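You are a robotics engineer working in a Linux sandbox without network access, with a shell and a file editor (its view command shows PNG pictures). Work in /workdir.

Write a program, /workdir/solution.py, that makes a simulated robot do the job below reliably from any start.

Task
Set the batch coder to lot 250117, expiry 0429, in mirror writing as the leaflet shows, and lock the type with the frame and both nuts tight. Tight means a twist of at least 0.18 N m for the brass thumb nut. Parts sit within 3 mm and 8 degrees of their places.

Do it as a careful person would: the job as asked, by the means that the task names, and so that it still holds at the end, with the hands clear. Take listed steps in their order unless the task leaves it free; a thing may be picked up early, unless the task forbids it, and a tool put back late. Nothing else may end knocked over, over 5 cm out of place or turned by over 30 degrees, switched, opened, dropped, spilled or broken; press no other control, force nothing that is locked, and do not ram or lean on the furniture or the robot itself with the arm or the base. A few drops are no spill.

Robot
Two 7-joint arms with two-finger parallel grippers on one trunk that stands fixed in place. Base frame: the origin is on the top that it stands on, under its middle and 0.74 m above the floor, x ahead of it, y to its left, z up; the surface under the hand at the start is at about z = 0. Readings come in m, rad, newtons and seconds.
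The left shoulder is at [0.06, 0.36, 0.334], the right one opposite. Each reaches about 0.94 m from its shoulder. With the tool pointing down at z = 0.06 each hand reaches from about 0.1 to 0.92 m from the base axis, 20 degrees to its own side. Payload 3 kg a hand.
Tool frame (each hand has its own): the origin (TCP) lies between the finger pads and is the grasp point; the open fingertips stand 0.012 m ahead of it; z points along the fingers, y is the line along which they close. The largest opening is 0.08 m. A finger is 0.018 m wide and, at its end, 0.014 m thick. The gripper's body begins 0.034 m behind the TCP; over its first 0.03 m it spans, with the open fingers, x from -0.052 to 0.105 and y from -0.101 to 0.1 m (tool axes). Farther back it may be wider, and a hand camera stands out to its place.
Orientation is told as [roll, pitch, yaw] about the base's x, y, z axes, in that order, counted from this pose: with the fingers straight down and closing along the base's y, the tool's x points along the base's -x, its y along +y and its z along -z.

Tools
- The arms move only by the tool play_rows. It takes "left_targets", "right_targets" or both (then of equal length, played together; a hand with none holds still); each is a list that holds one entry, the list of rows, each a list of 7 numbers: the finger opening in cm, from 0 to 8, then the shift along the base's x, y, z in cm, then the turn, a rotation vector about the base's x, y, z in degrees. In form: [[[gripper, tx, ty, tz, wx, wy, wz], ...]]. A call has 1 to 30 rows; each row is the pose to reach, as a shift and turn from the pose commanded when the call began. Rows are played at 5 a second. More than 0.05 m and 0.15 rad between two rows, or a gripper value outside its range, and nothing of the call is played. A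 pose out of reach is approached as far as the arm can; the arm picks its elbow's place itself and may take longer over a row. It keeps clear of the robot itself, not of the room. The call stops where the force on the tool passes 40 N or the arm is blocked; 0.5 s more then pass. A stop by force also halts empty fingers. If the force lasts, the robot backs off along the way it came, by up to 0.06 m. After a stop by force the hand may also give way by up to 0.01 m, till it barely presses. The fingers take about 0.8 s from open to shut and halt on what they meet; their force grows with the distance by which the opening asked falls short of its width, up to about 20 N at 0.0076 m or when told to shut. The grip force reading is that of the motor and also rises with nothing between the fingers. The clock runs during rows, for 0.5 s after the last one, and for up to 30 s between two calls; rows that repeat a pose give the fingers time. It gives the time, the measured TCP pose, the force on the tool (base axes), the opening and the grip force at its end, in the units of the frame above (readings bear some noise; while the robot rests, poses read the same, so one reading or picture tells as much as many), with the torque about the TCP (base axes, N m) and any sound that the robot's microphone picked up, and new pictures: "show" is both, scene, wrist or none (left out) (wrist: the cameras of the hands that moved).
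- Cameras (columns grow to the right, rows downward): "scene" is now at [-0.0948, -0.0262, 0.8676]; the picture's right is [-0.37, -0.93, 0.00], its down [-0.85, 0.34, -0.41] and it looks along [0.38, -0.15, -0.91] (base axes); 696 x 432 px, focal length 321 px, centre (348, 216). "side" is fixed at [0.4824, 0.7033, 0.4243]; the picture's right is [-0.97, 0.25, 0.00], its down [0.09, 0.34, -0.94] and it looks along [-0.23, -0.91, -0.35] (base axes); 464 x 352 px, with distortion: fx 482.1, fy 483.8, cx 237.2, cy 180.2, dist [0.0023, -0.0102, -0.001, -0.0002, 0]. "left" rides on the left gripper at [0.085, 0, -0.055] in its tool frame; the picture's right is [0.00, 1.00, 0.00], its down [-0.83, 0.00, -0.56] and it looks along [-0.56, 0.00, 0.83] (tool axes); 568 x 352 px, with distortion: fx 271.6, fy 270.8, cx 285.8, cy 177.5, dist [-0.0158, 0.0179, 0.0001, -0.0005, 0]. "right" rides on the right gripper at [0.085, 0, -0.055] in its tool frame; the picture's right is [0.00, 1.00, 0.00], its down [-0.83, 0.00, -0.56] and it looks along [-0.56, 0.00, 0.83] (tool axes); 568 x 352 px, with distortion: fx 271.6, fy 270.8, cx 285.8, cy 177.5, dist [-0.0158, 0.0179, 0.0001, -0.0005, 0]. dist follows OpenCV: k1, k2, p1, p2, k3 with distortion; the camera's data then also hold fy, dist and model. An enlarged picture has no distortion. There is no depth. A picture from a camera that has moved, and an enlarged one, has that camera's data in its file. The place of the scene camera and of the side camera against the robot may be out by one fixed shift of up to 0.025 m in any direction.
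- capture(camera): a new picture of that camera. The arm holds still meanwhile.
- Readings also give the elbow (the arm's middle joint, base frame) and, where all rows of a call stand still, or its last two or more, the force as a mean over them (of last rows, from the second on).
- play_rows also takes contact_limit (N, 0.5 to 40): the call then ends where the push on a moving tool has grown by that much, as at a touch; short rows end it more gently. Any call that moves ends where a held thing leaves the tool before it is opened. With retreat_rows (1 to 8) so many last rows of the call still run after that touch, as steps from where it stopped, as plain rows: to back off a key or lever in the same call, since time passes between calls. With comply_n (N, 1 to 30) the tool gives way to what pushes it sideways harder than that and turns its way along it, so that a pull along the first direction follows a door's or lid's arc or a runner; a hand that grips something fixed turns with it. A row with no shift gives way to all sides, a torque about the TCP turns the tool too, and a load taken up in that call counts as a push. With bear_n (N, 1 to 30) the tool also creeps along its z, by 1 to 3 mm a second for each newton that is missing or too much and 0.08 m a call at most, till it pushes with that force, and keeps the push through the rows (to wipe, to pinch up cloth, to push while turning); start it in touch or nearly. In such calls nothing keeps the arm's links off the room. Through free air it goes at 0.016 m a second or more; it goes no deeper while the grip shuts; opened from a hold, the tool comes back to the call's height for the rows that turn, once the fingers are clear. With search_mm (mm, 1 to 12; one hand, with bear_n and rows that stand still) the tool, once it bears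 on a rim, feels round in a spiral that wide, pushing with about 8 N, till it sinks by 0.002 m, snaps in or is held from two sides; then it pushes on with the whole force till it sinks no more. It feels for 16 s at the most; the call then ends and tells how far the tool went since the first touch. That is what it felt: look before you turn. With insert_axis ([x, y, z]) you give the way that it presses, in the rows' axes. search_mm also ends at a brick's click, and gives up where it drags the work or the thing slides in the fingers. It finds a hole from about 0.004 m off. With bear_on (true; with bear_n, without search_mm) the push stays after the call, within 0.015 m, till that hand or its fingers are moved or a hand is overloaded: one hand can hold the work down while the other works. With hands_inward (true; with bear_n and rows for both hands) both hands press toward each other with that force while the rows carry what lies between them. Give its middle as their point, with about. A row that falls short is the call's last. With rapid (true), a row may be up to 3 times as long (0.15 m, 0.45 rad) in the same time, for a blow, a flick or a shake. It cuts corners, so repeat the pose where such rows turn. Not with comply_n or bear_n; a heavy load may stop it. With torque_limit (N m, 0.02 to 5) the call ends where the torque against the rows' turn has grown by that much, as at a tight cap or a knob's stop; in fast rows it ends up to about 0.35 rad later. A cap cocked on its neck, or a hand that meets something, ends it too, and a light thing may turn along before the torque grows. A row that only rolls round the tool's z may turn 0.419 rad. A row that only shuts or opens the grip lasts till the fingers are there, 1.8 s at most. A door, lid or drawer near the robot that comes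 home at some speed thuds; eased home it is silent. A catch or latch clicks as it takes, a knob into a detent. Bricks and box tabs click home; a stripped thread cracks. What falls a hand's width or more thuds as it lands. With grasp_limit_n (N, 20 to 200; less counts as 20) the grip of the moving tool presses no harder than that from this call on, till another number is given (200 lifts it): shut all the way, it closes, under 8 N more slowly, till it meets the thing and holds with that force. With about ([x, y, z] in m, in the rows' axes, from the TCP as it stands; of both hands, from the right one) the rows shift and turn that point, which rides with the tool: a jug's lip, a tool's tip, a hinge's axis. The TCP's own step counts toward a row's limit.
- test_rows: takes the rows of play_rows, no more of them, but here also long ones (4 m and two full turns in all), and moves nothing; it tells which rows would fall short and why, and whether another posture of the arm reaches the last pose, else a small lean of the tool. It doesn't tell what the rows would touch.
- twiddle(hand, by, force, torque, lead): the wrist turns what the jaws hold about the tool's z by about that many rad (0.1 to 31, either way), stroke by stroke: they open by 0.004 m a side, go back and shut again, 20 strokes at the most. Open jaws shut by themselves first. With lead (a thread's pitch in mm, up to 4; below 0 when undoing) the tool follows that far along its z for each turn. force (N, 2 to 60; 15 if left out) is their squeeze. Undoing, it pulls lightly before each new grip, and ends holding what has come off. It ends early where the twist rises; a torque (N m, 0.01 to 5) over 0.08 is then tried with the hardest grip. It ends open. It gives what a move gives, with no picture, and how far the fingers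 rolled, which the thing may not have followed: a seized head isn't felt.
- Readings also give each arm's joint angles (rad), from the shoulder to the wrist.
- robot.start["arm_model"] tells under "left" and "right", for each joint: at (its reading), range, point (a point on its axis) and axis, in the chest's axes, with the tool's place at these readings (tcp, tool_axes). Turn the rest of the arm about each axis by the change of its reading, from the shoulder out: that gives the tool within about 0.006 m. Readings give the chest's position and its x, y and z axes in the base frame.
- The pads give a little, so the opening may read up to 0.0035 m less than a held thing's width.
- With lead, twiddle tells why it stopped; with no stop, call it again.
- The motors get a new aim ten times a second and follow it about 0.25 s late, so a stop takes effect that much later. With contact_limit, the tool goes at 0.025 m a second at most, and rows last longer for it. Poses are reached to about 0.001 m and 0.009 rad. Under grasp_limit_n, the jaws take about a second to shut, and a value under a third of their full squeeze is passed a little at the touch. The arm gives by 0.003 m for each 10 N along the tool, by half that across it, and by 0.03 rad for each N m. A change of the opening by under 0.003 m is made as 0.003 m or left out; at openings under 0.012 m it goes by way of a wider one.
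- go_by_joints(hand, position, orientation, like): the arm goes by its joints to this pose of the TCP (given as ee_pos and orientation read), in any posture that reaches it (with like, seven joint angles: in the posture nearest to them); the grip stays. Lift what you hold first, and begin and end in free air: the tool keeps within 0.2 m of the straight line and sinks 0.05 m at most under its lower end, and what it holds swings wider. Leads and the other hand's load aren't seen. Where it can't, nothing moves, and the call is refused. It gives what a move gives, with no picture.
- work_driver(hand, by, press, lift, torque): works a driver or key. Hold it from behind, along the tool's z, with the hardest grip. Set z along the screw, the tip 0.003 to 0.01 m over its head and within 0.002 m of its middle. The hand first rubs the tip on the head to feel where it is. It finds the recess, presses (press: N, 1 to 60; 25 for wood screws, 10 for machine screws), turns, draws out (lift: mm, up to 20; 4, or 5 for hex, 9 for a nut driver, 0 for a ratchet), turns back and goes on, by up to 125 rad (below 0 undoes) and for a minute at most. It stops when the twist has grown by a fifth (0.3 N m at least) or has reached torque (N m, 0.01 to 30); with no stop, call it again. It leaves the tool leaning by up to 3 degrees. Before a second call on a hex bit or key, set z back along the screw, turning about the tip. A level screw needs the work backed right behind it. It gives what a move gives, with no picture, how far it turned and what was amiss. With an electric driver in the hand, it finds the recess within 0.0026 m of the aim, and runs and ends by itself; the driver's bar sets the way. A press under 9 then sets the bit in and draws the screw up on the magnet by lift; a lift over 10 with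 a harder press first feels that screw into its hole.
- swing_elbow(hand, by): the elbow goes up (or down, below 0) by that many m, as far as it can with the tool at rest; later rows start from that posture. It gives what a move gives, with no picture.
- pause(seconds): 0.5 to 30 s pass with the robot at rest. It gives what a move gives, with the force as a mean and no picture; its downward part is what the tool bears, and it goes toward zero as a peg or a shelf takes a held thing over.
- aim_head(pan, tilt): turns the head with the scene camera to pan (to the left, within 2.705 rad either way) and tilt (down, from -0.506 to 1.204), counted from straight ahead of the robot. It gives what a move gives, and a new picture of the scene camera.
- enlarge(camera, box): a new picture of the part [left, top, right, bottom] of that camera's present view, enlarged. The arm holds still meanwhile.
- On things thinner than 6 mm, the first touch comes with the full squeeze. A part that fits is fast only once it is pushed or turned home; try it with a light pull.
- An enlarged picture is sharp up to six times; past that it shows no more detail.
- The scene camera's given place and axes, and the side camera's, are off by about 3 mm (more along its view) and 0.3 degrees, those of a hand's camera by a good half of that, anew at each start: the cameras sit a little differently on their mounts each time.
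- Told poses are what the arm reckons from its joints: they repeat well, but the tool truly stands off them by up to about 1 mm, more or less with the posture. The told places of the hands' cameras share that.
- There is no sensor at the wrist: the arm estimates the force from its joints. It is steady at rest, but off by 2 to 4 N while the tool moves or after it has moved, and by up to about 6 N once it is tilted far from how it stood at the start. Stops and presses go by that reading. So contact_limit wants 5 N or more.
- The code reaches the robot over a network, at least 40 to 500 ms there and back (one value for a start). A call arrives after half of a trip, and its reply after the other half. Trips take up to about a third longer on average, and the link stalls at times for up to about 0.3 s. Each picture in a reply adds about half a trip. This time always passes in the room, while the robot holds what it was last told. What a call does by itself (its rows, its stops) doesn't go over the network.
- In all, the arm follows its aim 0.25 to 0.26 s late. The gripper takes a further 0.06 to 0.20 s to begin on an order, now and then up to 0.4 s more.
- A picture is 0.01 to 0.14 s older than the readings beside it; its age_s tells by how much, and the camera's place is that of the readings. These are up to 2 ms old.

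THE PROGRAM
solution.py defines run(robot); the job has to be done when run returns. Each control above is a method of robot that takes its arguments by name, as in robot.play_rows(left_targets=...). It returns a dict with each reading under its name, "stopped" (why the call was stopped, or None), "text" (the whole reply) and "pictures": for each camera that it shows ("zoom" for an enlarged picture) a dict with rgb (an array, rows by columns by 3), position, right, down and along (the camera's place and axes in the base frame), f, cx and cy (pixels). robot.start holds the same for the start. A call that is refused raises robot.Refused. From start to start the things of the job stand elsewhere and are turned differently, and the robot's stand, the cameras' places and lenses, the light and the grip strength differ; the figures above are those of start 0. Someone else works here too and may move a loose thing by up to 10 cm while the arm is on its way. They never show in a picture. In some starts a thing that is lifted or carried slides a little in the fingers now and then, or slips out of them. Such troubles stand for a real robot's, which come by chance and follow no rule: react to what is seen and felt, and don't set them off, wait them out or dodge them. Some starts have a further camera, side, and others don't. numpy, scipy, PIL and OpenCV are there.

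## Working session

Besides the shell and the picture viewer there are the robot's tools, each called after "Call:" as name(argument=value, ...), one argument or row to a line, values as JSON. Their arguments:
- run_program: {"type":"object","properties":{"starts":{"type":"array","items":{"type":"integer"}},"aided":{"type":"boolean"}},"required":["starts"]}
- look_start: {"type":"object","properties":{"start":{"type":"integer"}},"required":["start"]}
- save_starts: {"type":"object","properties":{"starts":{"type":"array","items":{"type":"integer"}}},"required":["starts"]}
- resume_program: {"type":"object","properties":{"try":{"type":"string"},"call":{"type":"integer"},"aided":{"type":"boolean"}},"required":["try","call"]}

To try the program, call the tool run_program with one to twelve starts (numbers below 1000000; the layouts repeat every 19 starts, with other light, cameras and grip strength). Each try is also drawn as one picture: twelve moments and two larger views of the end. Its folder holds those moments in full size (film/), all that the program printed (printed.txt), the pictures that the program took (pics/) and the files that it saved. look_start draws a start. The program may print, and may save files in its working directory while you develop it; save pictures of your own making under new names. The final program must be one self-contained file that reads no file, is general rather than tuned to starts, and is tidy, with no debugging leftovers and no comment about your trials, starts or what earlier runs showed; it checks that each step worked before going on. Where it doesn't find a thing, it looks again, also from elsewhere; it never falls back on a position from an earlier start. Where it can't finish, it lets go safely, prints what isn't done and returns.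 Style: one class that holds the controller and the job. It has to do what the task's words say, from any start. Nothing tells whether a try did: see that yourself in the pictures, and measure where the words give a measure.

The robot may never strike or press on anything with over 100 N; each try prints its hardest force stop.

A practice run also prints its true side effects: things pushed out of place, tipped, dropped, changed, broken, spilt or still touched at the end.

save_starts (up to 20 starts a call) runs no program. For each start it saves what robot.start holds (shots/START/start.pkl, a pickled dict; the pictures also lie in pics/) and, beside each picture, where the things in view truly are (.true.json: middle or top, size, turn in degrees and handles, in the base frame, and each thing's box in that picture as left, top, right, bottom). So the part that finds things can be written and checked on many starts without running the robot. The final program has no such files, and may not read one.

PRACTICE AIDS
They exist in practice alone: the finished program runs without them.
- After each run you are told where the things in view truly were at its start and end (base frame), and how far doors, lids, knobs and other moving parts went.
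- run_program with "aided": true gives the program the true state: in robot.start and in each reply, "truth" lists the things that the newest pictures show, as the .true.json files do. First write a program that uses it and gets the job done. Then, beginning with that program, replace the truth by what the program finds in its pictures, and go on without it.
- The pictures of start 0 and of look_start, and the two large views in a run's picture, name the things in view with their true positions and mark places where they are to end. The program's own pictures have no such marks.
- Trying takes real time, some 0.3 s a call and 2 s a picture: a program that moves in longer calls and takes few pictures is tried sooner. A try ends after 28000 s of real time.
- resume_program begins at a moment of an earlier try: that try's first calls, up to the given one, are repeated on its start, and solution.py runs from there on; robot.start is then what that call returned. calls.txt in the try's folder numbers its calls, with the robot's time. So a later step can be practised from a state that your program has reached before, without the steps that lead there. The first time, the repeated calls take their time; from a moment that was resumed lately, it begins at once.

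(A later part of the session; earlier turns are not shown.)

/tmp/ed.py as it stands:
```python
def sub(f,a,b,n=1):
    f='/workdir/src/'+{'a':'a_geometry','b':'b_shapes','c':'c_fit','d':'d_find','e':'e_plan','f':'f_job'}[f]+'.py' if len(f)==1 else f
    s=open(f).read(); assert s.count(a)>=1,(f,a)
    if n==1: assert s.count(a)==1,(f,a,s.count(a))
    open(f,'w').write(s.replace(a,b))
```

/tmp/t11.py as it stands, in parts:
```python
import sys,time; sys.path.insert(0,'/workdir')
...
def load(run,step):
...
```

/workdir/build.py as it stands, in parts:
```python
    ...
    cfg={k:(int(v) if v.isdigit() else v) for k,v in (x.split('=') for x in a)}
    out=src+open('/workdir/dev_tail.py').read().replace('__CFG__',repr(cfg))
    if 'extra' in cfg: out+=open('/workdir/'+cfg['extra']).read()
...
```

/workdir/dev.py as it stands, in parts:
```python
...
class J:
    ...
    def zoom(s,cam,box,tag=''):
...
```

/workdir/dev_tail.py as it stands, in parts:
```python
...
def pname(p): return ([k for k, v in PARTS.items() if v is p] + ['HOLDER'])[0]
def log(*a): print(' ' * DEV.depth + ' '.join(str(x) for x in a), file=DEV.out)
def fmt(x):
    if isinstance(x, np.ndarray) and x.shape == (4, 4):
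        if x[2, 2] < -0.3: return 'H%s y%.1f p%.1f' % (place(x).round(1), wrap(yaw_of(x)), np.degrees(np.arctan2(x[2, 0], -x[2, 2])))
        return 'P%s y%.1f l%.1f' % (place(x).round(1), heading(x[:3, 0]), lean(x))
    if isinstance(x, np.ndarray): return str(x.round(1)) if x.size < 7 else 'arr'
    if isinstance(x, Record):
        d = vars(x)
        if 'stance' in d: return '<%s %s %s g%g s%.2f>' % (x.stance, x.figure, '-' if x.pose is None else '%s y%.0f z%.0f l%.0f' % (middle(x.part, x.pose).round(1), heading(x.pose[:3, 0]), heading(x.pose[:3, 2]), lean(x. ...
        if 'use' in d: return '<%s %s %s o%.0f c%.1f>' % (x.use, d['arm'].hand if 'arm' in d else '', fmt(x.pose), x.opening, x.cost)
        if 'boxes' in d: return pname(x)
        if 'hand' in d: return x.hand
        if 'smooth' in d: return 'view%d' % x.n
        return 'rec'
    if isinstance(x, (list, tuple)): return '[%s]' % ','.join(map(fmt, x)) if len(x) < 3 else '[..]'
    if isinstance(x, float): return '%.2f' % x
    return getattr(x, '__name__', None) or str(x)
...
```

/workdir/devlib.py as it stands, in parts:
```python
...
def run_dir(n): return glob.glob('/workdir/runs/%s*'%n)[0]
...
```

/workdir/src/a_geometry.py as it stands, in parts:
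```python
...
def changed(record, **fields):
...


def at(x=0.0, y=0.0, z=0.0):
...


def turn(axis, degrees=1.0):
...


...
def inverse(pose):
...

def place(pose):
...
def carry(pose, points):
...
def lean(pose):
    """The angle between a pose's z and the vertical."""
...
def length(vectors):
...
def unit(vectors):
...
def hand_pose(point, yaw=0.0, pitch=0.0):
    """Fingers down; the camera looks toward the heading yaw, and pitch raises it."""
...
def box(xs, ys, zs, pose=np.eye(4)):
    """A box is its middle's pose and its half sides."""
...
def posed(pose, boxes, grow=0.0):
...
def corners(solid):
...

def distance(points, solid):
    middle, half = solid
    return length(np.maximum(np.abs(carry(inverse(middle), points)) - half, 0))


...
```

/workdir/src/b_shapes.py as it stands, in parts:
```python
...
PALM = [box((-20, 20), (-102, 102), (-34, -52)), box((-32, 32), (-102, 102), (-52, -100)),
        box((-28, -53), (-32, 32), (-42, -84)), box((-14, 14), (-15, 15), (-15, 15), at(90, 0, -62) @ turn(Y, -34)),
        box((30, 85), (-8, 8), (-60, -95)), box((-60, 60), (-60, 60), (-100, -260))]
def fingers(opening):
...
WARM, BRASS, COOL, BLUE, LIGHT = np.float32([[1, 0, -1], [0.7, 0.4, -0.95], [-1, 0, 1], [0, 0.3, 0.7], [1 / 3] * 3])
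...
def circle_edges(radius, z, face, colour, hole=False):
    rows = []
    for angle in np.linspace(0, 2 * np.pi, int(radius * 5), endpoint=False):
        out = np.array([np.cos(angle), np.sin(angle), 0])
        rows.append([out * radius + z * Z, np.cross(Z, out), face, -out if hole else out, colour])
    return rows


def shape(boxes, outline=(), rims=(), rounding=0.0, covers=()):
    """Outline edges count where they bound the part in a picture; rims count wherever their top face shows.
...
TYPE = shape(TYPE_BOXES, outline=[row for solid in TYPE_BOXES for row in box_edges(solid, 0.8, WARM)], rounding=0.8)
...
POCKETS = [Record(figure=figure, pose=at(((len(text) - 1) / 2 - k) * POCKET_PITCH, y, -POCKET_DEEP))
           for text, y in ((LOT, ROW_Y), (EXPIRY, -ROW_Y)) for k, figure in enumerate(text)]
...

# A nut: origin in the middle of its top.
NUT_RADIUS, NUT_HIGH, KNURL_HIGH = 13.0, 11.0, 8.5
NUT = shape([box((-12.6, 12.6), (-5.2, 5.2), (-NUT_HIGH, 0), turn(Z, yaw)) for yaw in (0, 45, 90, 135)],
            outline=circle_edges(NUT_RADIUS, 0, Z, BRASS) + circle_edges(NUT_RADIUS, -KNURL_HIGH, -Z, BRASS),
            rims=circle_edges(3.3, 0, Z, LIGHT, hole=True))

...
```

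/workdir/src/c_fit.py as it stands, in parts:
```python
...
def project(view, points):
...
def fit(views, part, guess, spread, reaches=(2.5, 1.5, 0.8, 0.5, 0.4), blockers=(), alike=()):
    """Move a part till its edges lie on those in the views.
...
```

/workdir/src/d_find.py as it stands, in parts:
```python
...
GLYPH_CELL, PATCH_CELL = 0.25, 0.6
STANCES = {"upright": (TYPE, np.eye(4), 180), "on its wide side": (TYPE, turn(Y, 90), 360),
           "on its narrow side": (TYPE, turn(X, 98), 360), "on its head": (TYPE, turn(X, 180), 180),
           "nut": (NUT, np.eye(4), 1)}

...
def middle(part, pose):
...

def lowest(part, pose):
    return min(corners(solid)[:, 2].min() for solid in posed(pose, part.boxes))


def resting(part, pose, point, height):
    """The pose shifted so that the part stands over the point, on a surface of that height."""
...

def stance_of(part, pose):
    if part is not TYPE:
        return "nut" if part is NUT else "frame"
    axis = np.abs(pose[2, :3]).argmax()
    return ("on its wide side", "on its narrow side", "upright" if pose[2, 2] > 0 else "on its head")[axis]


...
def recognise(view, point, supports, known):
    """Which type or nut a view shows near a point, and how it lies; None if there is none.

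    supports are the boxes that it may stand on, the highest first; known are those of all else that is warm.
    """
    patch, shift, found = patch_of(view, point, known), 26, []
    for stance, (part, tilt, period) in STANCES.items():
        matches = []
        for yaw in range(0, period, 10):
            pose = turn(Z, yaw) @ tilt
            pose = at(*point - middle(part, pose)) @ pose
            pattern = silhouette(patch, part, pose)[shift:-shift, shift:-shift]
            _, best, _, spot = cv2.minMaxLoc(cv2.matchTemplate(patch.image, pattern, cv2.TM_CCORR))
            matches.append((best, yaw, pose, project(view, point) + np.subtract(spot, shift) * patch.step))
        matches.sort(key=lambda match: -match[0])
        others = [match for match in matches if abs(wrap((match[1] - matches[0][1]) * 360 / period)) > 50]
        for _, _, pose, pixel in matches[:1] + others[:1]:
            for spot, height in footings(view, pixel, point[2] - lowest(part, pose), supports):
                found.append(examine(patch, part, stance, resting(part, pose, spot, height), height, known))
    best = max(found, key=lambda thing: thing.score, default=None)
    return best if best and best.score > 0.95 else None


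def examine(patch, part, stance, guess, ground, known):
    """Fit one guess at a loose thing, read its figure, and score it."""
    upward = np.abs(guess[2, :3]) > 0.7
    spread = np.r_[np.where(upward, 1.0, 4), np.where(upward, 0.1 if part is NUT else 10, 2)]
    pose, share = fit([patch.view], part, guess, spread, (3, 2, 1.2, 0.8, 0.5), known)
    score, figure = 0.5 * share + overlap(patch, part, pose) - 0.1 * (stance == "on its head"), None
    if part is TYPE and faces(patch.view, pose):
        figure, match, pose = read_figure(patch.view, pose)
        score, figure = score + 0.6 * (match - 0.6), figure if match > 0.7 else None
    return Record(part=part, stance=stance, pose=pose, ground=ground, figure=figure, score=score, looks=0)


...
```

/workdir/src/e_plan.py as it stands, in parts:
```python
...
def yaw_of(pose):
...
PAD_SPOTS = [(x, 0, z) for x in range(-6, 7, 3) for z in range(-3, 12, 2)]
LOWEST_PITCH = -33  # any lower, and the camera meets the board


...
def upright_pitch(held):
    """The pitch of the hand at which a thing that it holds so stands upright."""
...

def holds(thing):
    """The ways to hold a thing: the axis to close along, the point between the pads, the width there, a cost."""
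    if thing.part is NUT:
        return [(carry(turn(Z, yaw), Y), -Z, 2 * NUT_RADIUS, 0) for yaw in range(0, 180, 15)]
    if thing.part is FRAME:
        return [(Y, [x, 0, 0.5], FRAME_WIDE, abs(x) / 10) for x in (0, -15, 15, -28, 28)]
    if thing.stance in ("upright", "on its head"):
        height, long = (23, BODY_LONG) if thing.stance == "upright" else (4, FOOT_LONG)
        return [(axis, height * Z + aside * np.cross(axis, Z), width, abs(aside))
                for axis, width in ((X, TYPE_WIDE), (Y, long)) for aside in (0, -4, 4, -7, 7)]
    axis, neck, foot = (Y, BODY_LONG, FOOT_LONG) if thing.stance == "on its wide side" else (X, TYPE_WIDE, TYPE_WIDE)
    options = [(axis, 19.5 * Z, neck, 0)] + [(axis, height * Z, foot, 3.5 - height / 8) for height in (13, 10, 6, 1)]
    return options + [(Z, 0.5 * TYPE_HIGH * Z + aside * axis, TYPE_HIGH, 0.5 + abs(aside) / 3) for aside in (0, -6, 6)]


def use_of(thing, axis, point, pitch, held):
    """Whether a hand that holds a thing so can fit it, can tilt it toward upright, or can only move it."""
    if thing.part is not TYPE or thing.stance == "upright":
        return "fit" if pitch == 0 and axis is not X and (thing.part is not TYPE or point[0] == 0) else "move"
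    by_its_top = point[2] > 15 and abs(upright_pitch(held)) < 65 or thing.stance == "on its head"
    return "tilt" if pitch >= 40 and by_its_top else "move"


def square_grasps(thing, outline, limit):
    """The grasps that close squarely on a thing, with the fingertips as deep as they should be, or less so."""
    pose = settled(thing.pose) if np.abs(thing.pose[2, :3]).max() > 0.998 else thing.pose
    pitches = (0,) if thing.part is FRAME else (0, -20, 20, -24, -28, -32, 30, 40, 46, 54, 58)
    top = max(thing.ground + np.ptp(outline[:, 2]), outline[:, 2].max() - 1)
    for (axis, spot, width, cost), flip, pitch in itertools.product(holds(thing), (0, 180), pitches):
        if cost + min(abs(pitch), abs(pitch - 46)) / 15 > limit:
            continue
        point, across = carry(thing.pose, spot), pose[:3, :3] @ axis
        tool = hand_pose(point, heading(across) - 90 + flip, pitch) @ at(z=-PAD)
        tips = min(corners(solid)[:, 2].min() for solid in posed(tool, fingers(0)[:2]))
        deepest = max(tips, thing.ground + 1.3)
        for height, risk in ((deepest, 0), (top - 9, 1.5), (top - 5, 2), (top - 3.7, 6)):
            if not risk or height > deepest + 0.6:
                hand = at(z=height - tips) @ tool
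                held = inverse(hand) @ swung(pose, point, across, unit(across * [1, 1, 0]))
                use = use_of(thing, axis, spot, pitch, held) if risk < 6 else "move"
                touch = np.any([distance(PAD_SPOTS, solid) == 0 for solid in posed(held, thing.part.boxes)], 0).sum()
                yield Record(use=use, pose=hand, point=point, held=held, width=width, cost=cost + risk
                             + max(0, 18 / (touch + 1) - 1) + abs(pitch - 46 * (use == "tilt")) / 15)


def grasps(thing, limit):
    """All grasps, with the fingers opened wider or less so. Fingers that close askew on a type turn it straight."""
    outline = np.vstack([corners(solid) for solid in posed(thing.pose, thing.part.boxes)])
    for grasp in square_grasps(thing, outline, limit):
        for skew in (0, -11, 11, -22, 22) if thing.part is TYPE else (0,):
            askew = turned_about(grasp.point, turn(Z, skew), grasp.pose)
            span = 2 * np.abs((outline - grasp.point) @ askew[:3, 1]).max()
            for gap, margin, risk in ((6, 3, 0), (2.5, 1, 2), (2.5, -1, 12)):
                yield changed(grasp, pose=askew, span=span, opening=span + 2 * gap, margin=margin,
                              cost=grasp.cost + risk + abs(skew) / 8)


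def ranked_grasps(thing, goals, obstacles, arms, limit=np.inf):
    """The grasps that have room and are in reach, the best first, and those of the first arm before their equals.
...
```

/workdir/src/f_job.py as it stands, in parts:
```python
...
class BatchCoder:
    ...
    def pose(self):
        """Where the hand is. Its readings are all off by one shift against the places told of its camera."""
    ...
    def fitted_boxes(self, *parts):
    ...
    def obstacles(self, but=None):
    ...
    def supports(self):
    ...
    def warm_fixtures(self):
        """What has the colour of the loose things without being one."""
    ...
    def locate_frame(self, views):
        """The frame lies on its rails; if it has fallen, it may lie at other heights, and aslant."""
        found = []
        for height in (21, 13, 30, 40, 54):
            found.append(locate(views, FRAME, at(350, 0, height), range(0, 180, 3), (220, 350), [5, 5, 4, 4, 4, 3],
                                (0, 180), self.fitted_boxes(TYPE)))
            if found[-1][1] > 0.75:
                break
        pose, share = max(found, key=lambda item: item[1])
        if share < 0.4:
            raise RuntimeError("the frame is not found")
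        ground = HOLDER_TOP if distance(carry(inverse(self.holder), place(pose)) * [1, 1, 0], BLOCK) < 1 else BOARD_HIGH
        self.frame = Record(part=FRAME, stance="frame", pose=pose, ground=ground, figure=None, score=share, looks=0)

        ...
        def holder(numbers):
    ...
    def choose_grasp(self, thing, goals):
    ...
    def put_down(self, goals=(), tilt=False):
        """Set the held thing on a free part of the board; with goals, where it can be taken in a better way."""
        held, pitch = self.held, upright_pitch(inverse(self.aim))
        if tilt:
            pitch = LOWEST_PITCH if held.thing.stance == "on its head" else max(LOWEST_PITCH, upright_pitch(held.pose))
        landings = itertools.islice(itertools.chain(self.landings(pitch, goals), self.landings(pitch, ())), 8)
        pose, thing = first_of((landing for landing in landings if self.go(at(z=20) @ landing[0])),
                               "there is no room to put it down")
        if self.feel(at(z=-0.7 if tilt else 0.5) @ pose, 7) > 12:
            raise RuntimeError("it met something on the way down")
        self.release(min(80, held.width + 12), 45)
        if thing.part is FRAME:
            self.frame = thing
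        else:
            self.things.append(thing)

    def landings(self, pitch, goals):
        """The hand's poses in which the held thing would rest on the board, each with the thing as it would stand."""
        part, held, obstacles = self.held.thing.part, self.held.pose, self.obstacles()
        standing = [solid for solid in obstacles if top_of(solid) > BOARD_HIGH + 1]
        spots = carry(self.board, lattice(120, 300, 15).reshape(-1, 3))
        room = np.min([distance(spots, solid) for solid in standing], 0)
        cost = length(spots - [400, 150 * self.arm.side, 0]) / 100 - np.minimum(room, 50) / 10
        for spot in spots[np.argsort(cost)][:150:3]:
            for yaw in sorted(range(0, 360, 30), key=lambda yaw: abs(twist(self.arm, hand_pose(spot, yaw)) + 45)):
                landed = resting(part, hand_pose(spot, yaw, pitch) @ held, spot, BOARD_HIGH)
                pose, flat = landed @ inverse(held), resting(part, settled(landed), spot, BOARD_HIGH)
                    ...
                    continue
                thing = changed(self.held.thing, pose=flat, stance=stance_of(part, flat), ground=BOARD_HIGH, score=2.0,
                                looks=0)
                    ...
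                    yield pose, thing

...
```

```bash
cd /workdir; cp -r src /tmp/src_039; python3 - <<'E'
exec(open('/tmp/ed.py').read())
sub('b','''# A nut: origin in the middle of its top.
NUT_RADIUS, NUT_HIGH, KNURL_HIGH = 13.0, 11.0, 8.5
NUT = shape([box((-12.6, 12.6), (-5.2, 5.2), (-NUT_HIGH, 0), turn(Z, yaw)) for yaw in (0, 45, 90, 135)],
            outline=circle_edges(NUT_RADIUS, 0, Z, BRASS) + circle_edges(NUT_RADIUS, -KNURL_HIGH, -Z, BRASS),
            rims=circle_edges(3.3, 0, Z, LIGHT, hole=True))''','''# A nut: origin in the middle of its top. Its collar has to point down.
NUT_RADIUS, NUT_HIGH, KNURL_HIGH = 13.0, 11.0, 8.5
NUT = shape([box((-12.6, 12.6), (-5.2, 5.2), (-KNURL_HIGH, 0), turn(Z, yaw)) for yaw in (0, 45, 90, 135)]
            + [box((-7, 7), (-7, 7), (-NUT_HIGH, 0))],
            outline=circle_edges(NUT_RADIUS, 0, Z, BRASS) + circle_edges(NUT_RADIUS, -KNURL_HIGH, -Z, BRASS),
            rims=circle_edges(3.3, 0, Z, LIGHT, hole=True) + circle_edges(3.3, -NUT_HIGH, -Z, LIGHT, hole=True))''')
sub('b','np.linspace(0, 2 * np.pi, int(radius * 5), endpoint=False)','np.linspace(0, 2 * np.pi, 32 if hole else 64, endpoint=False)')
sub('d','''STANCES = {"upright": (TYPE, np.eye(4), 180), "on its wide side": (TYPE, turn(Y, 90), 360),
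           "on its narrow side": (TYPE, turn(X, 98), 360), "on its head": (TYPE, turn(X, 180), 180),
           "nut": (NUT, np.eye(4), 1)}''','''# How a thing may lie: the part, its tilt, the turn after which it looks the same, and how unlikely that is.
STANCES = [(TYPE, np.eye(4), 180, 0), (TYPE, turn(Y, 90), 360, 0), (TYPE, turn(X, 98), 360, 0),
           (TYPE, turn(X, 180), 180, 0.1), (NUT, np.eye(4), 1, 0), (NUT, turn(X, 180), 1, 0.04),
           (NUT, turn(Y, 90), 360, 0.1)]''')
sub('d','''    if part is not TYPE:
        return "nut" if part is NUT else "frame"
    axis = np.abs(pose[2, :3]).argmax()
''','''    axis = np.abs(pose[2, :3]).argmax()
''')
sub('d','def stance_of(part, pose):','def stance_of(pose):')
sub('d','for stance, (part, tilt, period) in STANCES.items():','for part, tilt, period, doubt in STANCES:')
sub('d','examine(patch, part, stance, resting(part, pose, spot, height), height, known))','examine(patch, part, resting(part, pose, spot, height), height, known, doubt))')
sub('d','def examine(patch, part, stance, guess, ground, known):','def examine(patch, part, guess, ground, known, doubt):')
sub('d','''np.where(upward, 0.1 if part is NUT else 10, 2)]''','''np.where(upward, 10, 2) * [1, 1, 0.01 if part is NUT else 1]]''')
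sub('d',''' - 0.1 * (stance == "on its head"), None''',' - doubt, None')
sub('d','Record(part=part, stance=stance, pose=pose','Record(part=part, stance=stance_of(guess), pose=pose')
sub('f','stance=stance_of(part, flat)','stance=stance_of(flat)')
sub('f','stance="frame"','stance="upright"')
sub('e','''        return [(carry(turn(Z, yaw), Y), -Z, 2 * NUT_RADIUS, 0) for yaw in range(0, 180, 15)]''',
'''        return [(Y, -Z if thing.stance == "upright" else -KNURL_HIGH / 2 * Z, 2 * NUT_RADIUS, 0)]''')
sub('e','''    if thing.part is not TYPE or thing.stance == "upright":
        return "fit" if pitch == 0 and axis is not X and (thing.part is not TYPE or point[0] == 0) else "move"
    by_its_top = point[2] > 15 and abs(upright_pitch(held)) < 65 or thing.stance == "on its head"
    return "tilt" if pitch >= 40 and by_its_top else "move"''','''    if thing.stance == "upright":
        return "fit" if pitch == 0 and axis is not X and (thing.part is not TYPE or point[0] == 0) else "move"
    if thing.stance == "on its head":
        return "tilt" if pitch >= (54 if thing.part is NUT else 40) else "move"
    return "tilt" if pitch >= 40 and abs(upright_pitch(held)) < 65 and (thing.part is NUT or point[2] > 15) else "move"''')
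sub('e','''    for grasp in square_grasps(thing, outline, limit):
''','''    spins = range(0, 180, 15) if thing.part is NUT and "side" not in thing.stance else (0,)
    spun = (changed(thing, pose=thing.pose @ turn(Z, spin)) for spin in spins)
    for grasp in itertools.chain.from_iterable(square_grasps(each, outline, limit) for each in spun):
''')
sub('e','''LOWEST_PITCH = -33  # any lower, and the camera meets the board
''','')
sub('f','''            pitch = LOWEST_PITCH if held.thing.stance == "on its head" else max(LOWEST_PITCH, upright_pitch(held.pose))
''','''            pitch = -33 if held.thing.part is TYPE else -28  # any lower, and the camera meets the board
            pitch = pitch if held.thing.stance == "on its head" else max(pitch, upright_pitch(held.pose))
''')
sub('dev_tail.py',"return '<%s %s %s g%g s%.2f>' % (x.stance,","return '<%s %s %s g%g s%.2f>' % (('' if x.part is TYPE else pname(x.part) + ' ') + x.stance,")
E
cat > /tmp/t14.py <<'E'
import sys; sys.path.insert(0,'/workdir'); sys.path.insert(0,'/tmp')
from t11 import *
import re
def fmt(x): return None if x is None else '%s %s %s %s l%.0f s%.2f'%('NUT' if x.part is NUT else 'type',x.stance,x.figure,middle(x.part,x.pose).round(1),lean(x.pose),x.score)
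import devlib
for run in sys.argv[1:]:
  d=run_dir(run); V=pickle.load(open(d+'/views.pkl','rb')); F=sorted(glob.glob(d+'/pics/*zoom.png')); call=0; n=0; margins=[]
  L=open(d+'/log.txt').read().split('\n')
  job=None
  for i,l in enumerate(L):
    if l.startswith('==== step'):
        step=int(l.split()[2]); job=load(run,max(step,2))
    m=re.match(r' *\.(\d+) ',l)
    if m: call=int(m[1])
    m=re.match(r' *> identify \[(.*)\]',l)
    if m:
        point=np.array(m[1].split(),float); old=L[i+1].strip() if '< identify' in L[i+1] else 'None'
        ks=[k for k,v in enumerate(V) if v.n>call and length(project(v,point)-v.size/2)<60 and v.focal[0]>400]
        if not ks: continue
        k=ks[0]; v=V[k]; v.rgb=cv2.imread(F[k-len(V)])[:,:,::-1].copy(); v.smooth=cv2.GaussianBlur(np.float32(v.rgb),(0,0),0.7)
        known=job.warm_fixtures()+[s for t in job.things if length((middle(t.part,t.pose)-point)[:2])>16 for s in posed(t.pose,t.part.boxes,1)]
        found=[]; ex=examine
        def spy(*a):
            r=ex(*a); found.append(r); return r
        devlib.examine=spy
        t=recognise(v,point,job.supports(),known); devlib.examine=ex; n+=1
        isnut='<nut' in old or 'NUT' in old
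        if isnut or (t and t.part is NUT) or (t and t.stance not in old):
            sc={}
            for r in found: key=('N ' if r.part is NUT else 'T ')+r.stance[-4:]; sc[key]=max(sc.get(key,0),round(r.score,2))
            print(run,v.n,old[11:60],'=>',fmt(t),{k:float(x) for k,x in sc.items() if k[0]=='N'},'obl%.0f'%np.degrees(np.arccos(unit(place(v.pose)-point)[2])))
  print(run,n)
E
time python3 /tmp/t14.py 039_start21 039_start25 038_start36
```

```text
039_start21 57 <nut None [ 348.9 -130.6   14.3] y-0 z61 l1 g8.02 => NUT upright None [ 348.9 -130.6   14.2] l1 s1.29 {'N ight': 1.29, 'N head': 1.18, 'N side': 0.68} obl20
039_start21 66 <nut None [410.5 273.8  13.8] y0 z96 l1 g8.02744  => NUT upright None [410.4 273.8  13.7] l1 s1.31 {'N ight': 1.31, 'N head': 1.18, 'N side': 0.65} obl17
039_start21 432 <nut None [409.9 274.2  14.2] y0 z-18 l1 g8.02744 => NUT upright None [410.  274.2  14.1] l1 s1.35 {'N ight': 1.35, 'N head': 1.15, 'N side': 0.8} obl34
039_start21 516 <nut None [ 351.1 -130.8   13.3] y0 z131 l0 g8.02 => NUT upright None [ 351.1 -130.7   13.2] l0 s1.34 {'N ight': 1.34, 'N head': 1.14, 'N side': 0.78} obl34
039_start21 555 <nut None [326.8 -67.8  13.6] y0 z-87 l1 g8.01012 => NUT on its head None [326.4 -70.7  13.5] l172 s1.35 {'N ight': 1.11, 'N head': 1.35, 'N side': 1.1} obl35
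039_start21 562 <nut None [329.3 -69.5  14.1] y0 z-58 l2 g8.01012 => NUT on its head None [328.  -70.2  14.3] l175 s1.23 {'N ight': 1.13, 'N head': 1.23, 'N side': 0.85} obl34
039_start21 628 <nut None [424.3 185.4  12.8] y-0 z-88 l2 g8.0146 => NUT on its head None [424.9 184.3  13.4] l179 s1.31 {'N ight': 1.26, 'N head': 1.31, 'N side': 0.84} obl34
039_start21 694 <nut None [423.7 186.5  12.8] y0 z-87 l1 g8.02399 => NUT on its head None [424.3 185.5  13.5] l179 s1.32 {'N ight': 1.25, 'N head': 1.32, 'N side': 0.81} obl34
039_start21 760 <nut None [423.9 186.3  12.7] y0 z-76 l2 g8.00807 => NUT on its head None [424.4 185.5  13.6] l179 s1.33 {'N ight': 1.24, 'N head': 1.33, 'N side': 0.82} obl34
039_start21 826 <nut None [423.4 186.4  12.9] y-0 z-90 l1 g8.0193 => NUT on its head None [424.  185.4  13.6] l179 s1.32 {'N ight': 1.25, 'N head': 1.32, 'N side': 0.83} obl34
039_start21 40
039_start25 58 <nut None [ 455.  -135.    13.5] y-0 z17 l0 g8.00 => NUT upright None [ 455.  -135.    13.6] l1 s1.31 {'N ight': 1.31, 'N head': 1.21, 'N side': 0.59} obl14
039_start25 59 <nut None [496.8 138.4  14. ] y-0 z-99 l1 g8.0040 => NUT upright None [496.8 138.4  14.2] l0 s1.41 {'N ight': 1.41, 'N head': 1.2, 'N side': 1.16} obl44
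039_start25 422 <nut None [496.3 141.   14.2] y-0 z0 l1 g8.00409  => NUT upright None [496.2 141.   14.3] l1 s1.38 {'N ight': 1.38, 'N head': 1.15, 'N side': 0.84} obl34
039_start25 508 <nut None [ 454.1 -135.2   14.1] y-0 z5 l1 g8.004 => NUT upright None [ 454.  -135.2   14.2] l1 s1.41 {'N ight': 1.41, 'N head': 1.16, 'N side': 0.85} obl35
039_start25 30
038_start36 50 <nut None [ 447.9 -156.    13.4] y-0 z118 l1 g8.0 => NUT upright None [ 447.9 -156.    13.5] l1 s1.30 {'N ight': 1.3, 'N head': 1.22, 'N side': 0.64} obl12
038_start36 62 <nut None [314.9 202.5  13.4] y-0 z-126 l2 g8.012 => NUT upright None [314.9 202.4  13.3] l1 s1.31 {'N ight': 1.31, 'N head': 1.23, 'N side': 0.63} obl11
038_start36 536 <nut None [315.5 202.8  14.2] y0 z178 l4 g8.00789 => NUT upright None [315.3 202.8  14.1] l6 s1.36 {'N ight': 1.36, 'N head': 1.15, 'N side': 0.9} obl35
038_start36 624 <nut None [ 446.9 -156.5   14.3] y-0 z13 l1 g8.00 => NUT upright None [ 446.9 -156.5   14.2] l1 s1.38 {'N ight': 1.38, 'N head': 1.17, 'N side': 0.85} obl34
038_start36 35
real	0m45.146s
user	0m43.884s
sys	0m0.368s
```

```bash
cd /workdir; sed -i 's/(NUT, turn(X, 180), 1, 0.04)/(NUT, turn(X, 180), 1, 0)/' src/d_find.py; cat x4.py | head -30; cat > /tmp/t15.py <<'E'
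import sys; sys.path.insert(0,'/workdir'); sys.path.insert(0,'/tmp')
from t11 import *
import re
for run in sys.argv[1:]:
  d=run_dir(run); V=pickle.load(open(d+'/views.pkl','rb')); F=sorted(glob.glob(d+'/pics/*zoom.png')); out=[]
  job=load(run,13)
  L=open(d+'/log.txt').read().split('\n')
  for i,l in enumerate(L):
    m=re.match(r' *< look_at_nut P\[(.*)\] y(\S*)',l)
    if m:
        n=int(re.match(r' *\.(\d+) ',L[i+1])[1])-1 if L[i+1].strip()[0]=='.' else None
        ks=[k for k,v in enumerate(V) if v.n==n]
        if not ks: continue
        k=ks[0]; v=V[k]; v.rgb=cv2.imread(F[k-len(V)])[:,:,::-1].copy(); v.smooth=cv2.GaussianBlur(np.float32(v.rgb),(0,0),0.7)
        g=at(*np.array(m[1].split(),float))@turn(Z,float(m[2]))
        p,s=fit([v],NUT,g,[1.5, 1.5, 2, 0.2, 0.2, 0.1], (3, 2, 1.2, 0.7, 0.5),alike=job.fitted_boxes(TYPE))
        out.append('%.1f:%.2f(%.1f)'%(g[2,3]-49,s,length(place(p)-place(g))))
  print(run,*out)
E
python3 /tmp/t15.py 039_start25 039_start27 039_start73 039_start21
cat > /tmp/t16.py <<'E'
import sys; sys.path.insert(0,'/workdir'); sys.path.insert(0,'/tmp')
from t11 import *
job=load('039_start21',14); job.things=[t for t in job.things if t.part is not NUT]
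goals=[job.holder@at(69,0,17)@turn(Z,y) for y in range(0,360,30)]
def sh(g): return '%s %s %s y%d p%d c%.1f'%(g.use,g.arm.hand,place(g.pose).round(1),yaw_of(g.pose)%360,round(upright_pitch(inverse(g.pose))),g.cost)
for xy in ((424,185),(326,-68),(250,20),(400,-250)):
  t=Record(part=NUT,stance='on its head',pose=resting(NUT,turn(X,180),xy,8),ground=8,figure=None,score=1,looks=0)
  for k in range(5):
    t0=time.time(); g=job.choose_grasp(t,goals); print(t.stance,middle(NUT,t.pose),'->',sh(g),'%.1fs'%(time.time()-t0))
    if g.use=='fit': break
    if g.arm is not job.arm: job.arm,job.other=job.other,job.arm
    job.held=Record(thing=t,pose=g.held,width=g.width); pitch=upright_pitch(inverse(g.pose))
    if g.use=='tilt': pitch=-28 if t.stance=='on its head' else max(-28,upright_pitch(g.held))
    pose,t=next(itertools.chain(job.landings(pitch,goals),job.landings(pitch,()))); print('    lands',place(pose),'lean %.0f'%lean(pose@g.held),'tips %.1f'%min(corners(s)[:,2].min() for s in posed(pose,fingers(26))),'%.1fs'%(time.time()-t0))
E
python3 /tmp/t16.py
```

```text
class Done(Exception): pass
def experiment(self, angle):
    robot=self.robot.r; H=self.arm.hand
    def truth():
        T=robot.enlarge(camera=H,box=[0,0,568,352])['truth']
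        n=[t for t in T if t['name'].startswith('brass') and t['centre'][2]>0.03]; h=[t for t in T if t['name'].startswith('blue')]
        return 'nut %s holder %s'%([(t['yaw'],t['centre'][2]) for t in n],[(t['yaw'],t['centre'][:2]) for t in h])
    def play(tag,rows,see=True,**k):
        r=robot.play_rows(**{H+'_targets':[rows]},**k)
        log('X',tag,'t',r['t'],'yaw %.1f'%np.degrees(r[H+'_orientation'][2]),'Tz %.3f'%r[H+'_ft_torque'][2],'w %.1f'%(1000*r[H+'_width']),r[H+'_grasp_force'],(r['stopped'] or '')[10:60],truth() if see else '')
        return r
    log('X',truth())
    for s in range(6):
        play('close',[[0,0,0,0,0,0,0]]*4)
        for i in range(5): play(' step',[[0,0,0,0,0,0,-8],[0,0,0,0,0,0,-16]])
        play(' hold',[[0,0,0,0,0,0,0]]*5,False)
        play('open',[[3.3,0,0,0,0,0,0]]*3,False)
        play('back',[[3.3,0,0,0,0,0,20*(k+1)] for k in range(4)],False)
    for lim in (0.1,0.18,0.25,0.35,0.5):
      for g in (3.3,0):
        r0=play('close',[[g,0,0,0,0,0,0]]*4,False)
        r=play(' lim %.2f g%d'%(lim,g),[[g,0,0,0,0,0,-5*(k+1)] for k in range(16)],g==0,torque_limit=lim)
        r=play('  open',[[3.3,0,0,0,0,0,0]]*3,False)
        d=np.degrees(r0[H+'_orientation'][2]-r[H+'_orientation'][2])%360
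        robot.play_rows(**{H+'_targets':[[[3.3,0,0,0,0,0,d/4*(k+1)] for k in range(4)]]})
    for by,tq in ((0.7,0.25),(1.5,0.25),(1.5,0.4),(4,0.6)):
        r=robot.twiddle(hand=H,by=by,torque=tq,lead=1,force=30)
        log('X twiddle',by,tq,[l for l in r['text'].split('\n') if not l.startswith(('left_','right_','truth','chest','head'))][:16],'yaw %.1f'%np.degrees(r[H+'_orientation'][2]),r[H+'_width'],truth())
    raise Done()
def run_(self):
039_start25 5.8:0.96(0.3) 5.3:0.95(0.2) 4.6:0.95(0.1) 3.8:0.93(0.1) 3.3:0.95(0.1) 2.6:0.91(0.1) 1.9:0.84(0.0) 1.3:0.87(0.1) 0.3:0.89(0.1) 0.3:0.86(0.1) 0.0:0.88(0.2) 0.2:0.88(0.2) 0.1:0.87(0.1) -0.1:0.87(0.2) 0.1:0.86(0.1) -0.1:0.87(0.1) -0.1:0.87(0.1) 5.0:0.67(0.4) 4.7:0.66(0.3) 4.2:0.69(0.6) 3.9:0.70(0.5) 3.0:0.77(0.3) 2.3:0.69(0.4) 1.8:0.70(0.0) 1.2:0.77(0.0) -0.1:0.86(0.1) 0.1:0.85(0.1) -0.2:0.88(0.1) 0.0:0.91(0.1) -0.2:0.92(0.1) -0.2:0.86(0.2) -0.1:0.89(0.3) 0.0:0.88(0.2) -0.1:0.86(0.3)
039_start27 5.3:0.90(0.1) 5.0:0.89(0.3) 3.9:0.88(0.2) 3.5:0.94(0.2) 2.9:0.94(0.2) 2.1:0.93(0.1) 1.5:0.91(0.0) 0.8:0.88(0.1) 0.7:0.89(0.1) 0.5:0.91(0.1) 0.3:0.89(0.1) -0.3:0.90(0.0) 0.1:0.94(0.0) -0.2:0.93(0.1) 0.3:0.91(0.1) -0.1:0.92(0.1) 0.2:0.91(0.0) -0.2:0.91(0.1) -0.1:0.93(0.0) 0.0:0.93(0.1) 5.6:0.96(0.1) 5.1:0.97(0.2) 4.3:0.96(0.2) 3.6:0.93(0.0) 3.0:0.91(0.2) 2.5:0.83(0.1) 1.9:0.84(0.1) 1.0:0.88(0.1) 0.3:0.85(0.0) -0.1:0.83(0.1) -0.6:0.90(0.1) -0.1:0.85(0.1) -0.2:0.89(0.1) 0.0:0.88(0.1) -0.3:0.86(0.1) -0.2:0.86(0.1) -0.6:0.88(0.1)
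039_start73 5.7:0.92(0.2) 5.3:0.95(0.1) 4.6:0.87(0.4) 4.0:0.89(0.3) 3.3:0.86(0.1) 2.8:0.82(0.1) 2.2:0.77(0.1) 1.5:0.80(0.1) 0.5:0.80(0.2) 0.2:0.80(0.2) 0.0:0.80(0.2) 0.2:0.84(0.1) 0.2:0.82(0.1) 0.2:0.82(0.1) 0.4:0.84(0.1) 0.3:0.81(0.1) 0.2:0.81(0.1) 0.2:0.81(0.2) 5.7:0.68(0.0) 4.9:0.73(0.1) 4.4:0.76(0.7) 3.6:0.76(0.6) 3.0:0.77(0.5) 2.4:0.72(0.1) 1.6:0.68(0.1) 0.8:0.81(0.2) 0.8:0.81(0.4) 0.5:0.84(0.3) 0.2:0.83(0.3) -0.2:0.86(0.4) -0.2:0.83(0.4) 0.0:0.80(0.4) -0.1:0.82(0.3) -0.3:0.86(0.3) -0.3:0.82(0.3) -0.1:0.86(0.3) -0.1:0.82(0.2) 0.1:0.83(0.2)
039_start21 6.0:0.97(0.2) 5.3:0.98(0.0) 4.5:0.96(0.1) 3.8:0.97(0.1) 3.3:0.91(0.1) 2.6:0.88(0.0) 1.9:0.86(0.1) 1.2:0.89(0.2) 0.2:0.91(0.0) 0.0:0.87(0.1) -0.1:0.89(0.1) -0.1:0.90(0.1) -0.1:0.91(0.2) -0.1:0.91(0.1) 0.2:0.90(0.1) -0.2:0.91(0.1) -0.1:0.90(0.1)
Still running in the background as job /tmp/bash_jobs.1000/5bf9bc245d84 (pid 8133).
```

```bash
kill -- -$(cat /tmp/bash_jobs.1000/5bf9bc245d84/pid); cd /workdir; cat > /tmp/t17.py <<'E'
import sys; sys.path.insert(0,'/workdir'); sys.path.insert(0,'/tmp')
from t11 import *
job=load('039_start21',14); job.things=[t for t in job.things if t.part is not NUT]
goals=[job.holder@at(69,0,17)@turn(Z,y) for y in range(0,360,30)]
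def sh(g): return '%s %s %s y%d p%d c%.1f o%.0f'%(g.use,g.arm.hand,place(g.pose).round(1),yaw_of(g.pose)%360,round(upright_pitch(inverse(g.pose))),g.cost,g.opening)
for st,tl in (('upright',np.eye(4)),('on its head',turn(X,180)),('on its wide side',turn(Z,90)@turn(Y,90))):
  t=Record(part=NUT,stance=st,pose=resting(NUT,tl,(424,185),8),ground=8,figure=None,score=1,looks=0)
  t0=time.time()
  for g in itertools.islice(ranked_grasps(t,goals,job.obstacles(),(job.arm,job.other)),4): print(st,sh(g),'%.1fs'%(time.time()-t0),flush=True)
  t0=time.time(); print(any(ranked_grasps(t,goals,job.obstacles(),(job.arm,job.other),limit=3)),'%.1fs'%(time.time()-t0))
E
timeout 200 python3 /tmp/t17.py
```

```text
upright fit left [424. 185.  24.] y0 p0 c0.0 o37 0.5s
upright fit left [424. 185.  24.] y180 p0 c0.0 o37 0.5s
upright fit left [424. 185.  24.] y15 p0 c0.0 o39 0.5s
upright fit left [424. 185.  24.] y30 p0 c0.0 o39 0.6s
True 0.4s
on its head move left [424.  185.   21.3] y180 p0 c15.0 o37 1.1s
on its head move left [424.  185.   21.3] y0 p0 c15.0 o37 1.1s
on its head move left [424.  185.   21.3] y165 p0 c15.0 o39 1.1s
on its head move left [424.  185.   21.3] y345 p0 c15.0 o39 1.1s
False 0.5s
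on its wide side tilt left [424.  190.6  24.8] y90 p46 c0.5 o37 0.0s
on its wide side tilt left [424.  190.1  25.2] y90 p40 c0.9 o37 0.0s
on its wide side tilt left [424.  190.6  37.2] y90 p46 c2.4 o37 0.0s
on its wide side tilt left [424.  190.6  24.8] y90 p46 c2.5 o30 0.1s
True 0.0s
```

```bash
cd /workdir; grep -n "lowest(" src/*.py /tmp/t_plan.py; python3 - <<'E'
exec(open('/tmp/ed.py').read())
sub('d','''def lowest(part, pose):
    return min(corners(solid)[:, 2].min() for solid in posed(pose, part.boxes))


''','')
sub('a','''def distance(points, solid):''','''def lowest(pose, boxes):
    return min(corners(solid)[:, 2].min() for solid in posed(pose, boxes))


def distance(points, solid):''')
sub('d','lowest(part, pose)','lowest(pose, part.boxes)',2)
sub('e','tips = min(corners(solid)[:, 2].min() for solid in posed(tool, fingers(0)[:2]))','tips = lowest(tool, fingers(0)[:2])')
sub('e','(54 if thing.part is NUT else 40)','(46 if thing.part is NUT else 40)')
sub('e','''def holds(thing):''','''def tilting_pitch(thing, held):
    """The pitch that takes a held thing as far toward upright as may be, with the camera clear of the board."""
    least = -33 if thing.stance == "on its head" else max(-33, upright_pitch(held))
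    hands = ((pitch, hand_pose((0, 0, 0), 0, pitch)) for pitch in np.arange(least, 60))
    return next(pitch for pitch, hand in hands if lowest(hand, PALM) > lowest(hand @ held, thing.part.boxes) + 5.5)


def holds(thing):''')
sub('f','''        held, pitch = self.held, upright_pitch(inverse(self.aim))
        if tilt:
            pitch = -33 if held.thing.part is TYPE else -28  # any lower, and the camera meets the board
            pitch = pitch if held.thing.stance == "on its head" else max(pitch, upright_pitch(held.pose))
''','''        held = self.held
        pitch = tilting_pitch(held.thing, held.pose) if tilt else upright_pitch(inverse(self.aim))
''')
sub('/tmp/t16.py',"pitch=-28 if t.stance=='on its head' else max(-28,upright_pitch(g.held))","pitch=tilting_pitch(t,g.held); print('    pitch',pitch)")
E
cat >> /tmp/t16.py <<'E'
goals=[job.holder@POCKETS[3].pose]
for tl in (turn(X,180),turn(X,98),turn(Y,90)):
  t=Record(part=TYPE,stance=stance_of(tl),pose=resting(TYPE,tl,(400,200),8),ground=8,figure=None,score=1,looks=0)
  for k in range(5):
    t0=time.time(); g=job.choose_grasp(t,goals); print(t.stance,middle(TYPE,t.pose),'->',sh(g),'%.1fs'%(time.time()-t0))
    if g.use=='fit': break
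    if g.arm is not job.arm: job.arm,job.other=job.other,job.arm
    job.held=Record(thing=t,pose=g.held,width=g.width); pitch=upright_pitch(inverse(g.pose))
    if g.use=='tilt': pitch=tilting_pitch(t,g.held); print('    pitch',pitch)
    pose,t=next(itertools.chain(job.landings(pitch,goals),job.landings(pitch,()))); print('    lands',place(pose),'lean %.0f'%lean(pose@g.held),'tips %.1f'%min(corners(s)[:,2].min() for s in posed(pose,fingers(26))),'%.1fs'%(time.time()-t0))
E
timeout 400 python3 -u /tmp/t16.py
```

```text
src/d_find.py:119:def lowest(part, pose):
src/d_find.py:126:    return at(*shift, height - lowest(part, pose)) @ pose
src/d_find.py:201:            for spot, height in footings(view, pixel, point[2] - lowest(part, pose), supports):
on its head [424.  185.   13.5] -> tilt left [425.1 189.2  22.3] y75 p46 c2.1 0.5s
    pitch -32
    lands [439.58 238.39  27.52] lean 102 tips 13.9 0.8s
on its wide side [439.58 230.67  20.6 ] -> tilt left [439.6 225.1  37.2] y269 p46 c1.9 0.1s
    pitch -30
    lands [424.51 200.47  24.45] lean 14 tips 10.8 0.4s
upright [424.51 185.7   13.5 ] -> fit left [424.5 185.7  24. ] y269 p0 c0.0 0.5s
on its head [326.  -68.   13.5] -> tilt right [329.7 -70.2  27. ] y330 p46 c6.6 0.9s
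    pitch -32
    lands [ 438.99 -156.65   28.5 ] lean 102 tips 14.9 1.0s
on its wide side [ 438.99 -144.33   20.6 ] -> tilt right [ 439.  -138.8   37.2] y90 p46 c1.9 0.1s
    pitch -30
    lands [ 431.6  -157.12   24.45] lean 14 tips 10.8 0.4s
upright [ 438.99 -144.33   13.5 ] -> fit right [ 439.  -144.3   24. ] y330 p0 c0.0 0.5s
on its head [250.   20.   13.5] -> tilt right [246.3  22.2  23. ] y150 p46 c2.0 0.6s
    pitch -32
    lands [ 438.99 -152.73   27.67] lean 102 tips 14.0 0.7s
on its wide side [ 438.99 -144.33   20.6 ] -> tilt right [ 439.  -138.8   37.2] y89 p46 c1.9 0.0s
    pitch -30
    lands [ 431.6  -157.12   24.45] lean 14 tips 10.8 0.4s
upright [ 438.99 -144.33   13.5 ] -> fit right [ 439.  -144.3   24. ] y165 p0 c0.0 0.6s
on its head [ 400.  -250.    13.5] -> tilt right [ 403.7 -252.2   22.3] y330 p46 c0.1 0.5s
    pitch -32
    lands [ 438.99 -152.05   27.52] lean 102 tips 13.9 0.6s
on its wide side [ 438.99 -144.33   20.6 ] -> tilt right [ 439.  -138.8   37.2] y90 p46 c1.9 0.1s
    pitch -30
    lands [ 431.6  -157.12   24.45] lean 14 tips 10.8 0.5s
upright [ 438.99 -144.33   13.5 ] -> fit right [ 439.  -144.3   24. ] y330 p0 c0.0 0.6s
on its head [400.  200.   20.5] -> tilt left [404.3 200.   33.2] y0 p46 c0.6 1.0s
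    pitch -30
    lands [439.58 241.92  24.58] lean 104 tips 10.9 1.7s
on its wide side [439.58 230.67  14.5 ] -> tilt left [438.8 219.9  22.7] y259 p40 c1.8 0.8s
    pitch -33
    lands [424.51 190.33  34.63] lean 17 tips 21.0 1.0s
upright [424.51 185.7   20.5 ] -> fit left [424.5 185.7  37. ] y78 p0 c2.5 1.0s
on its narrow side [400.   200.    18.38] -> move left [400.  193.1  23.4] y270 p0 c5.5 0.9s
    lands [427.97 179.69  23.4 ] lean 98 tips 11.4 1.1s
on its narrow side [424.51 185.7   19.  ] -> tilt left [429.9 176.3  34.4] y300 p40 c2.7 0.8s
    pitch -33
    lands [418.75 195.68  38.05] lean 17 tips 24.4 0.9s
upright [424.51 185.7   20.5 ] -> fit left [424.5 185.7  37. ] y30 p0 c0.0 0.9s
on its wide side [400.  200.   14.5] -> tilt left [410.9 200.   22.7] y0 p40 c0.4 0.8s
    pitch -33
    lands [422.19 189.71  34.63] lean 17 tips 21.0 0.9s
upright [424.51 185.7   20.5 ] -> fit left [424.5 185.7  37. ] y300 p0 c0.0 1.0s
```

```bash
cd /workdir; ls; wc -l src/*.py; cat build.py
```

```text
__pycache__
build.py
cand.pkl
dev.py
dev_tail.py
devlib.py
geo.py
lay.py
mont.py
pics
runs
shots
showlog.py
solution.py
src
st.sh
start0
state.pkl
sv.py
v
x1.py
x2.py
x3.py
x4.py
  164 src/a_geometry.py
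  141 src/b_shapes.py
   98 src/c_fit.py
  222 src/d_find.py
  295 src/e_plan.py
  695 src/f_job.py
 1615 total
import sys,glob,re
src=''.join(open(f).read() for f in sorted(glob.glob('/workdir/src/*.py')))
a=sys.argv[1:]
if a[:1]==['final']: out=src
else:
    cfg={k:(int(v) if v.isdigit() else v) for k,v in (x.split('=') for x in a)}
    out=src+open('/workdir/dev_tail.py').read().replace('__CFG__',repr(cfg))
    if 'extra' in cfg: out+=open('/workdir/'+cfg['extra']).read()
    if 'run' in cfg: print([l for l in open('/workdir/runs/%s/log.txt'%cfg['run']) if l.startswith('==== step %d '%cfg['step'])])
compile(out,'solution.py','exec'); open('/workdir/solution.py','w').write(out); print(len(src.split('\n')),'lines')
```

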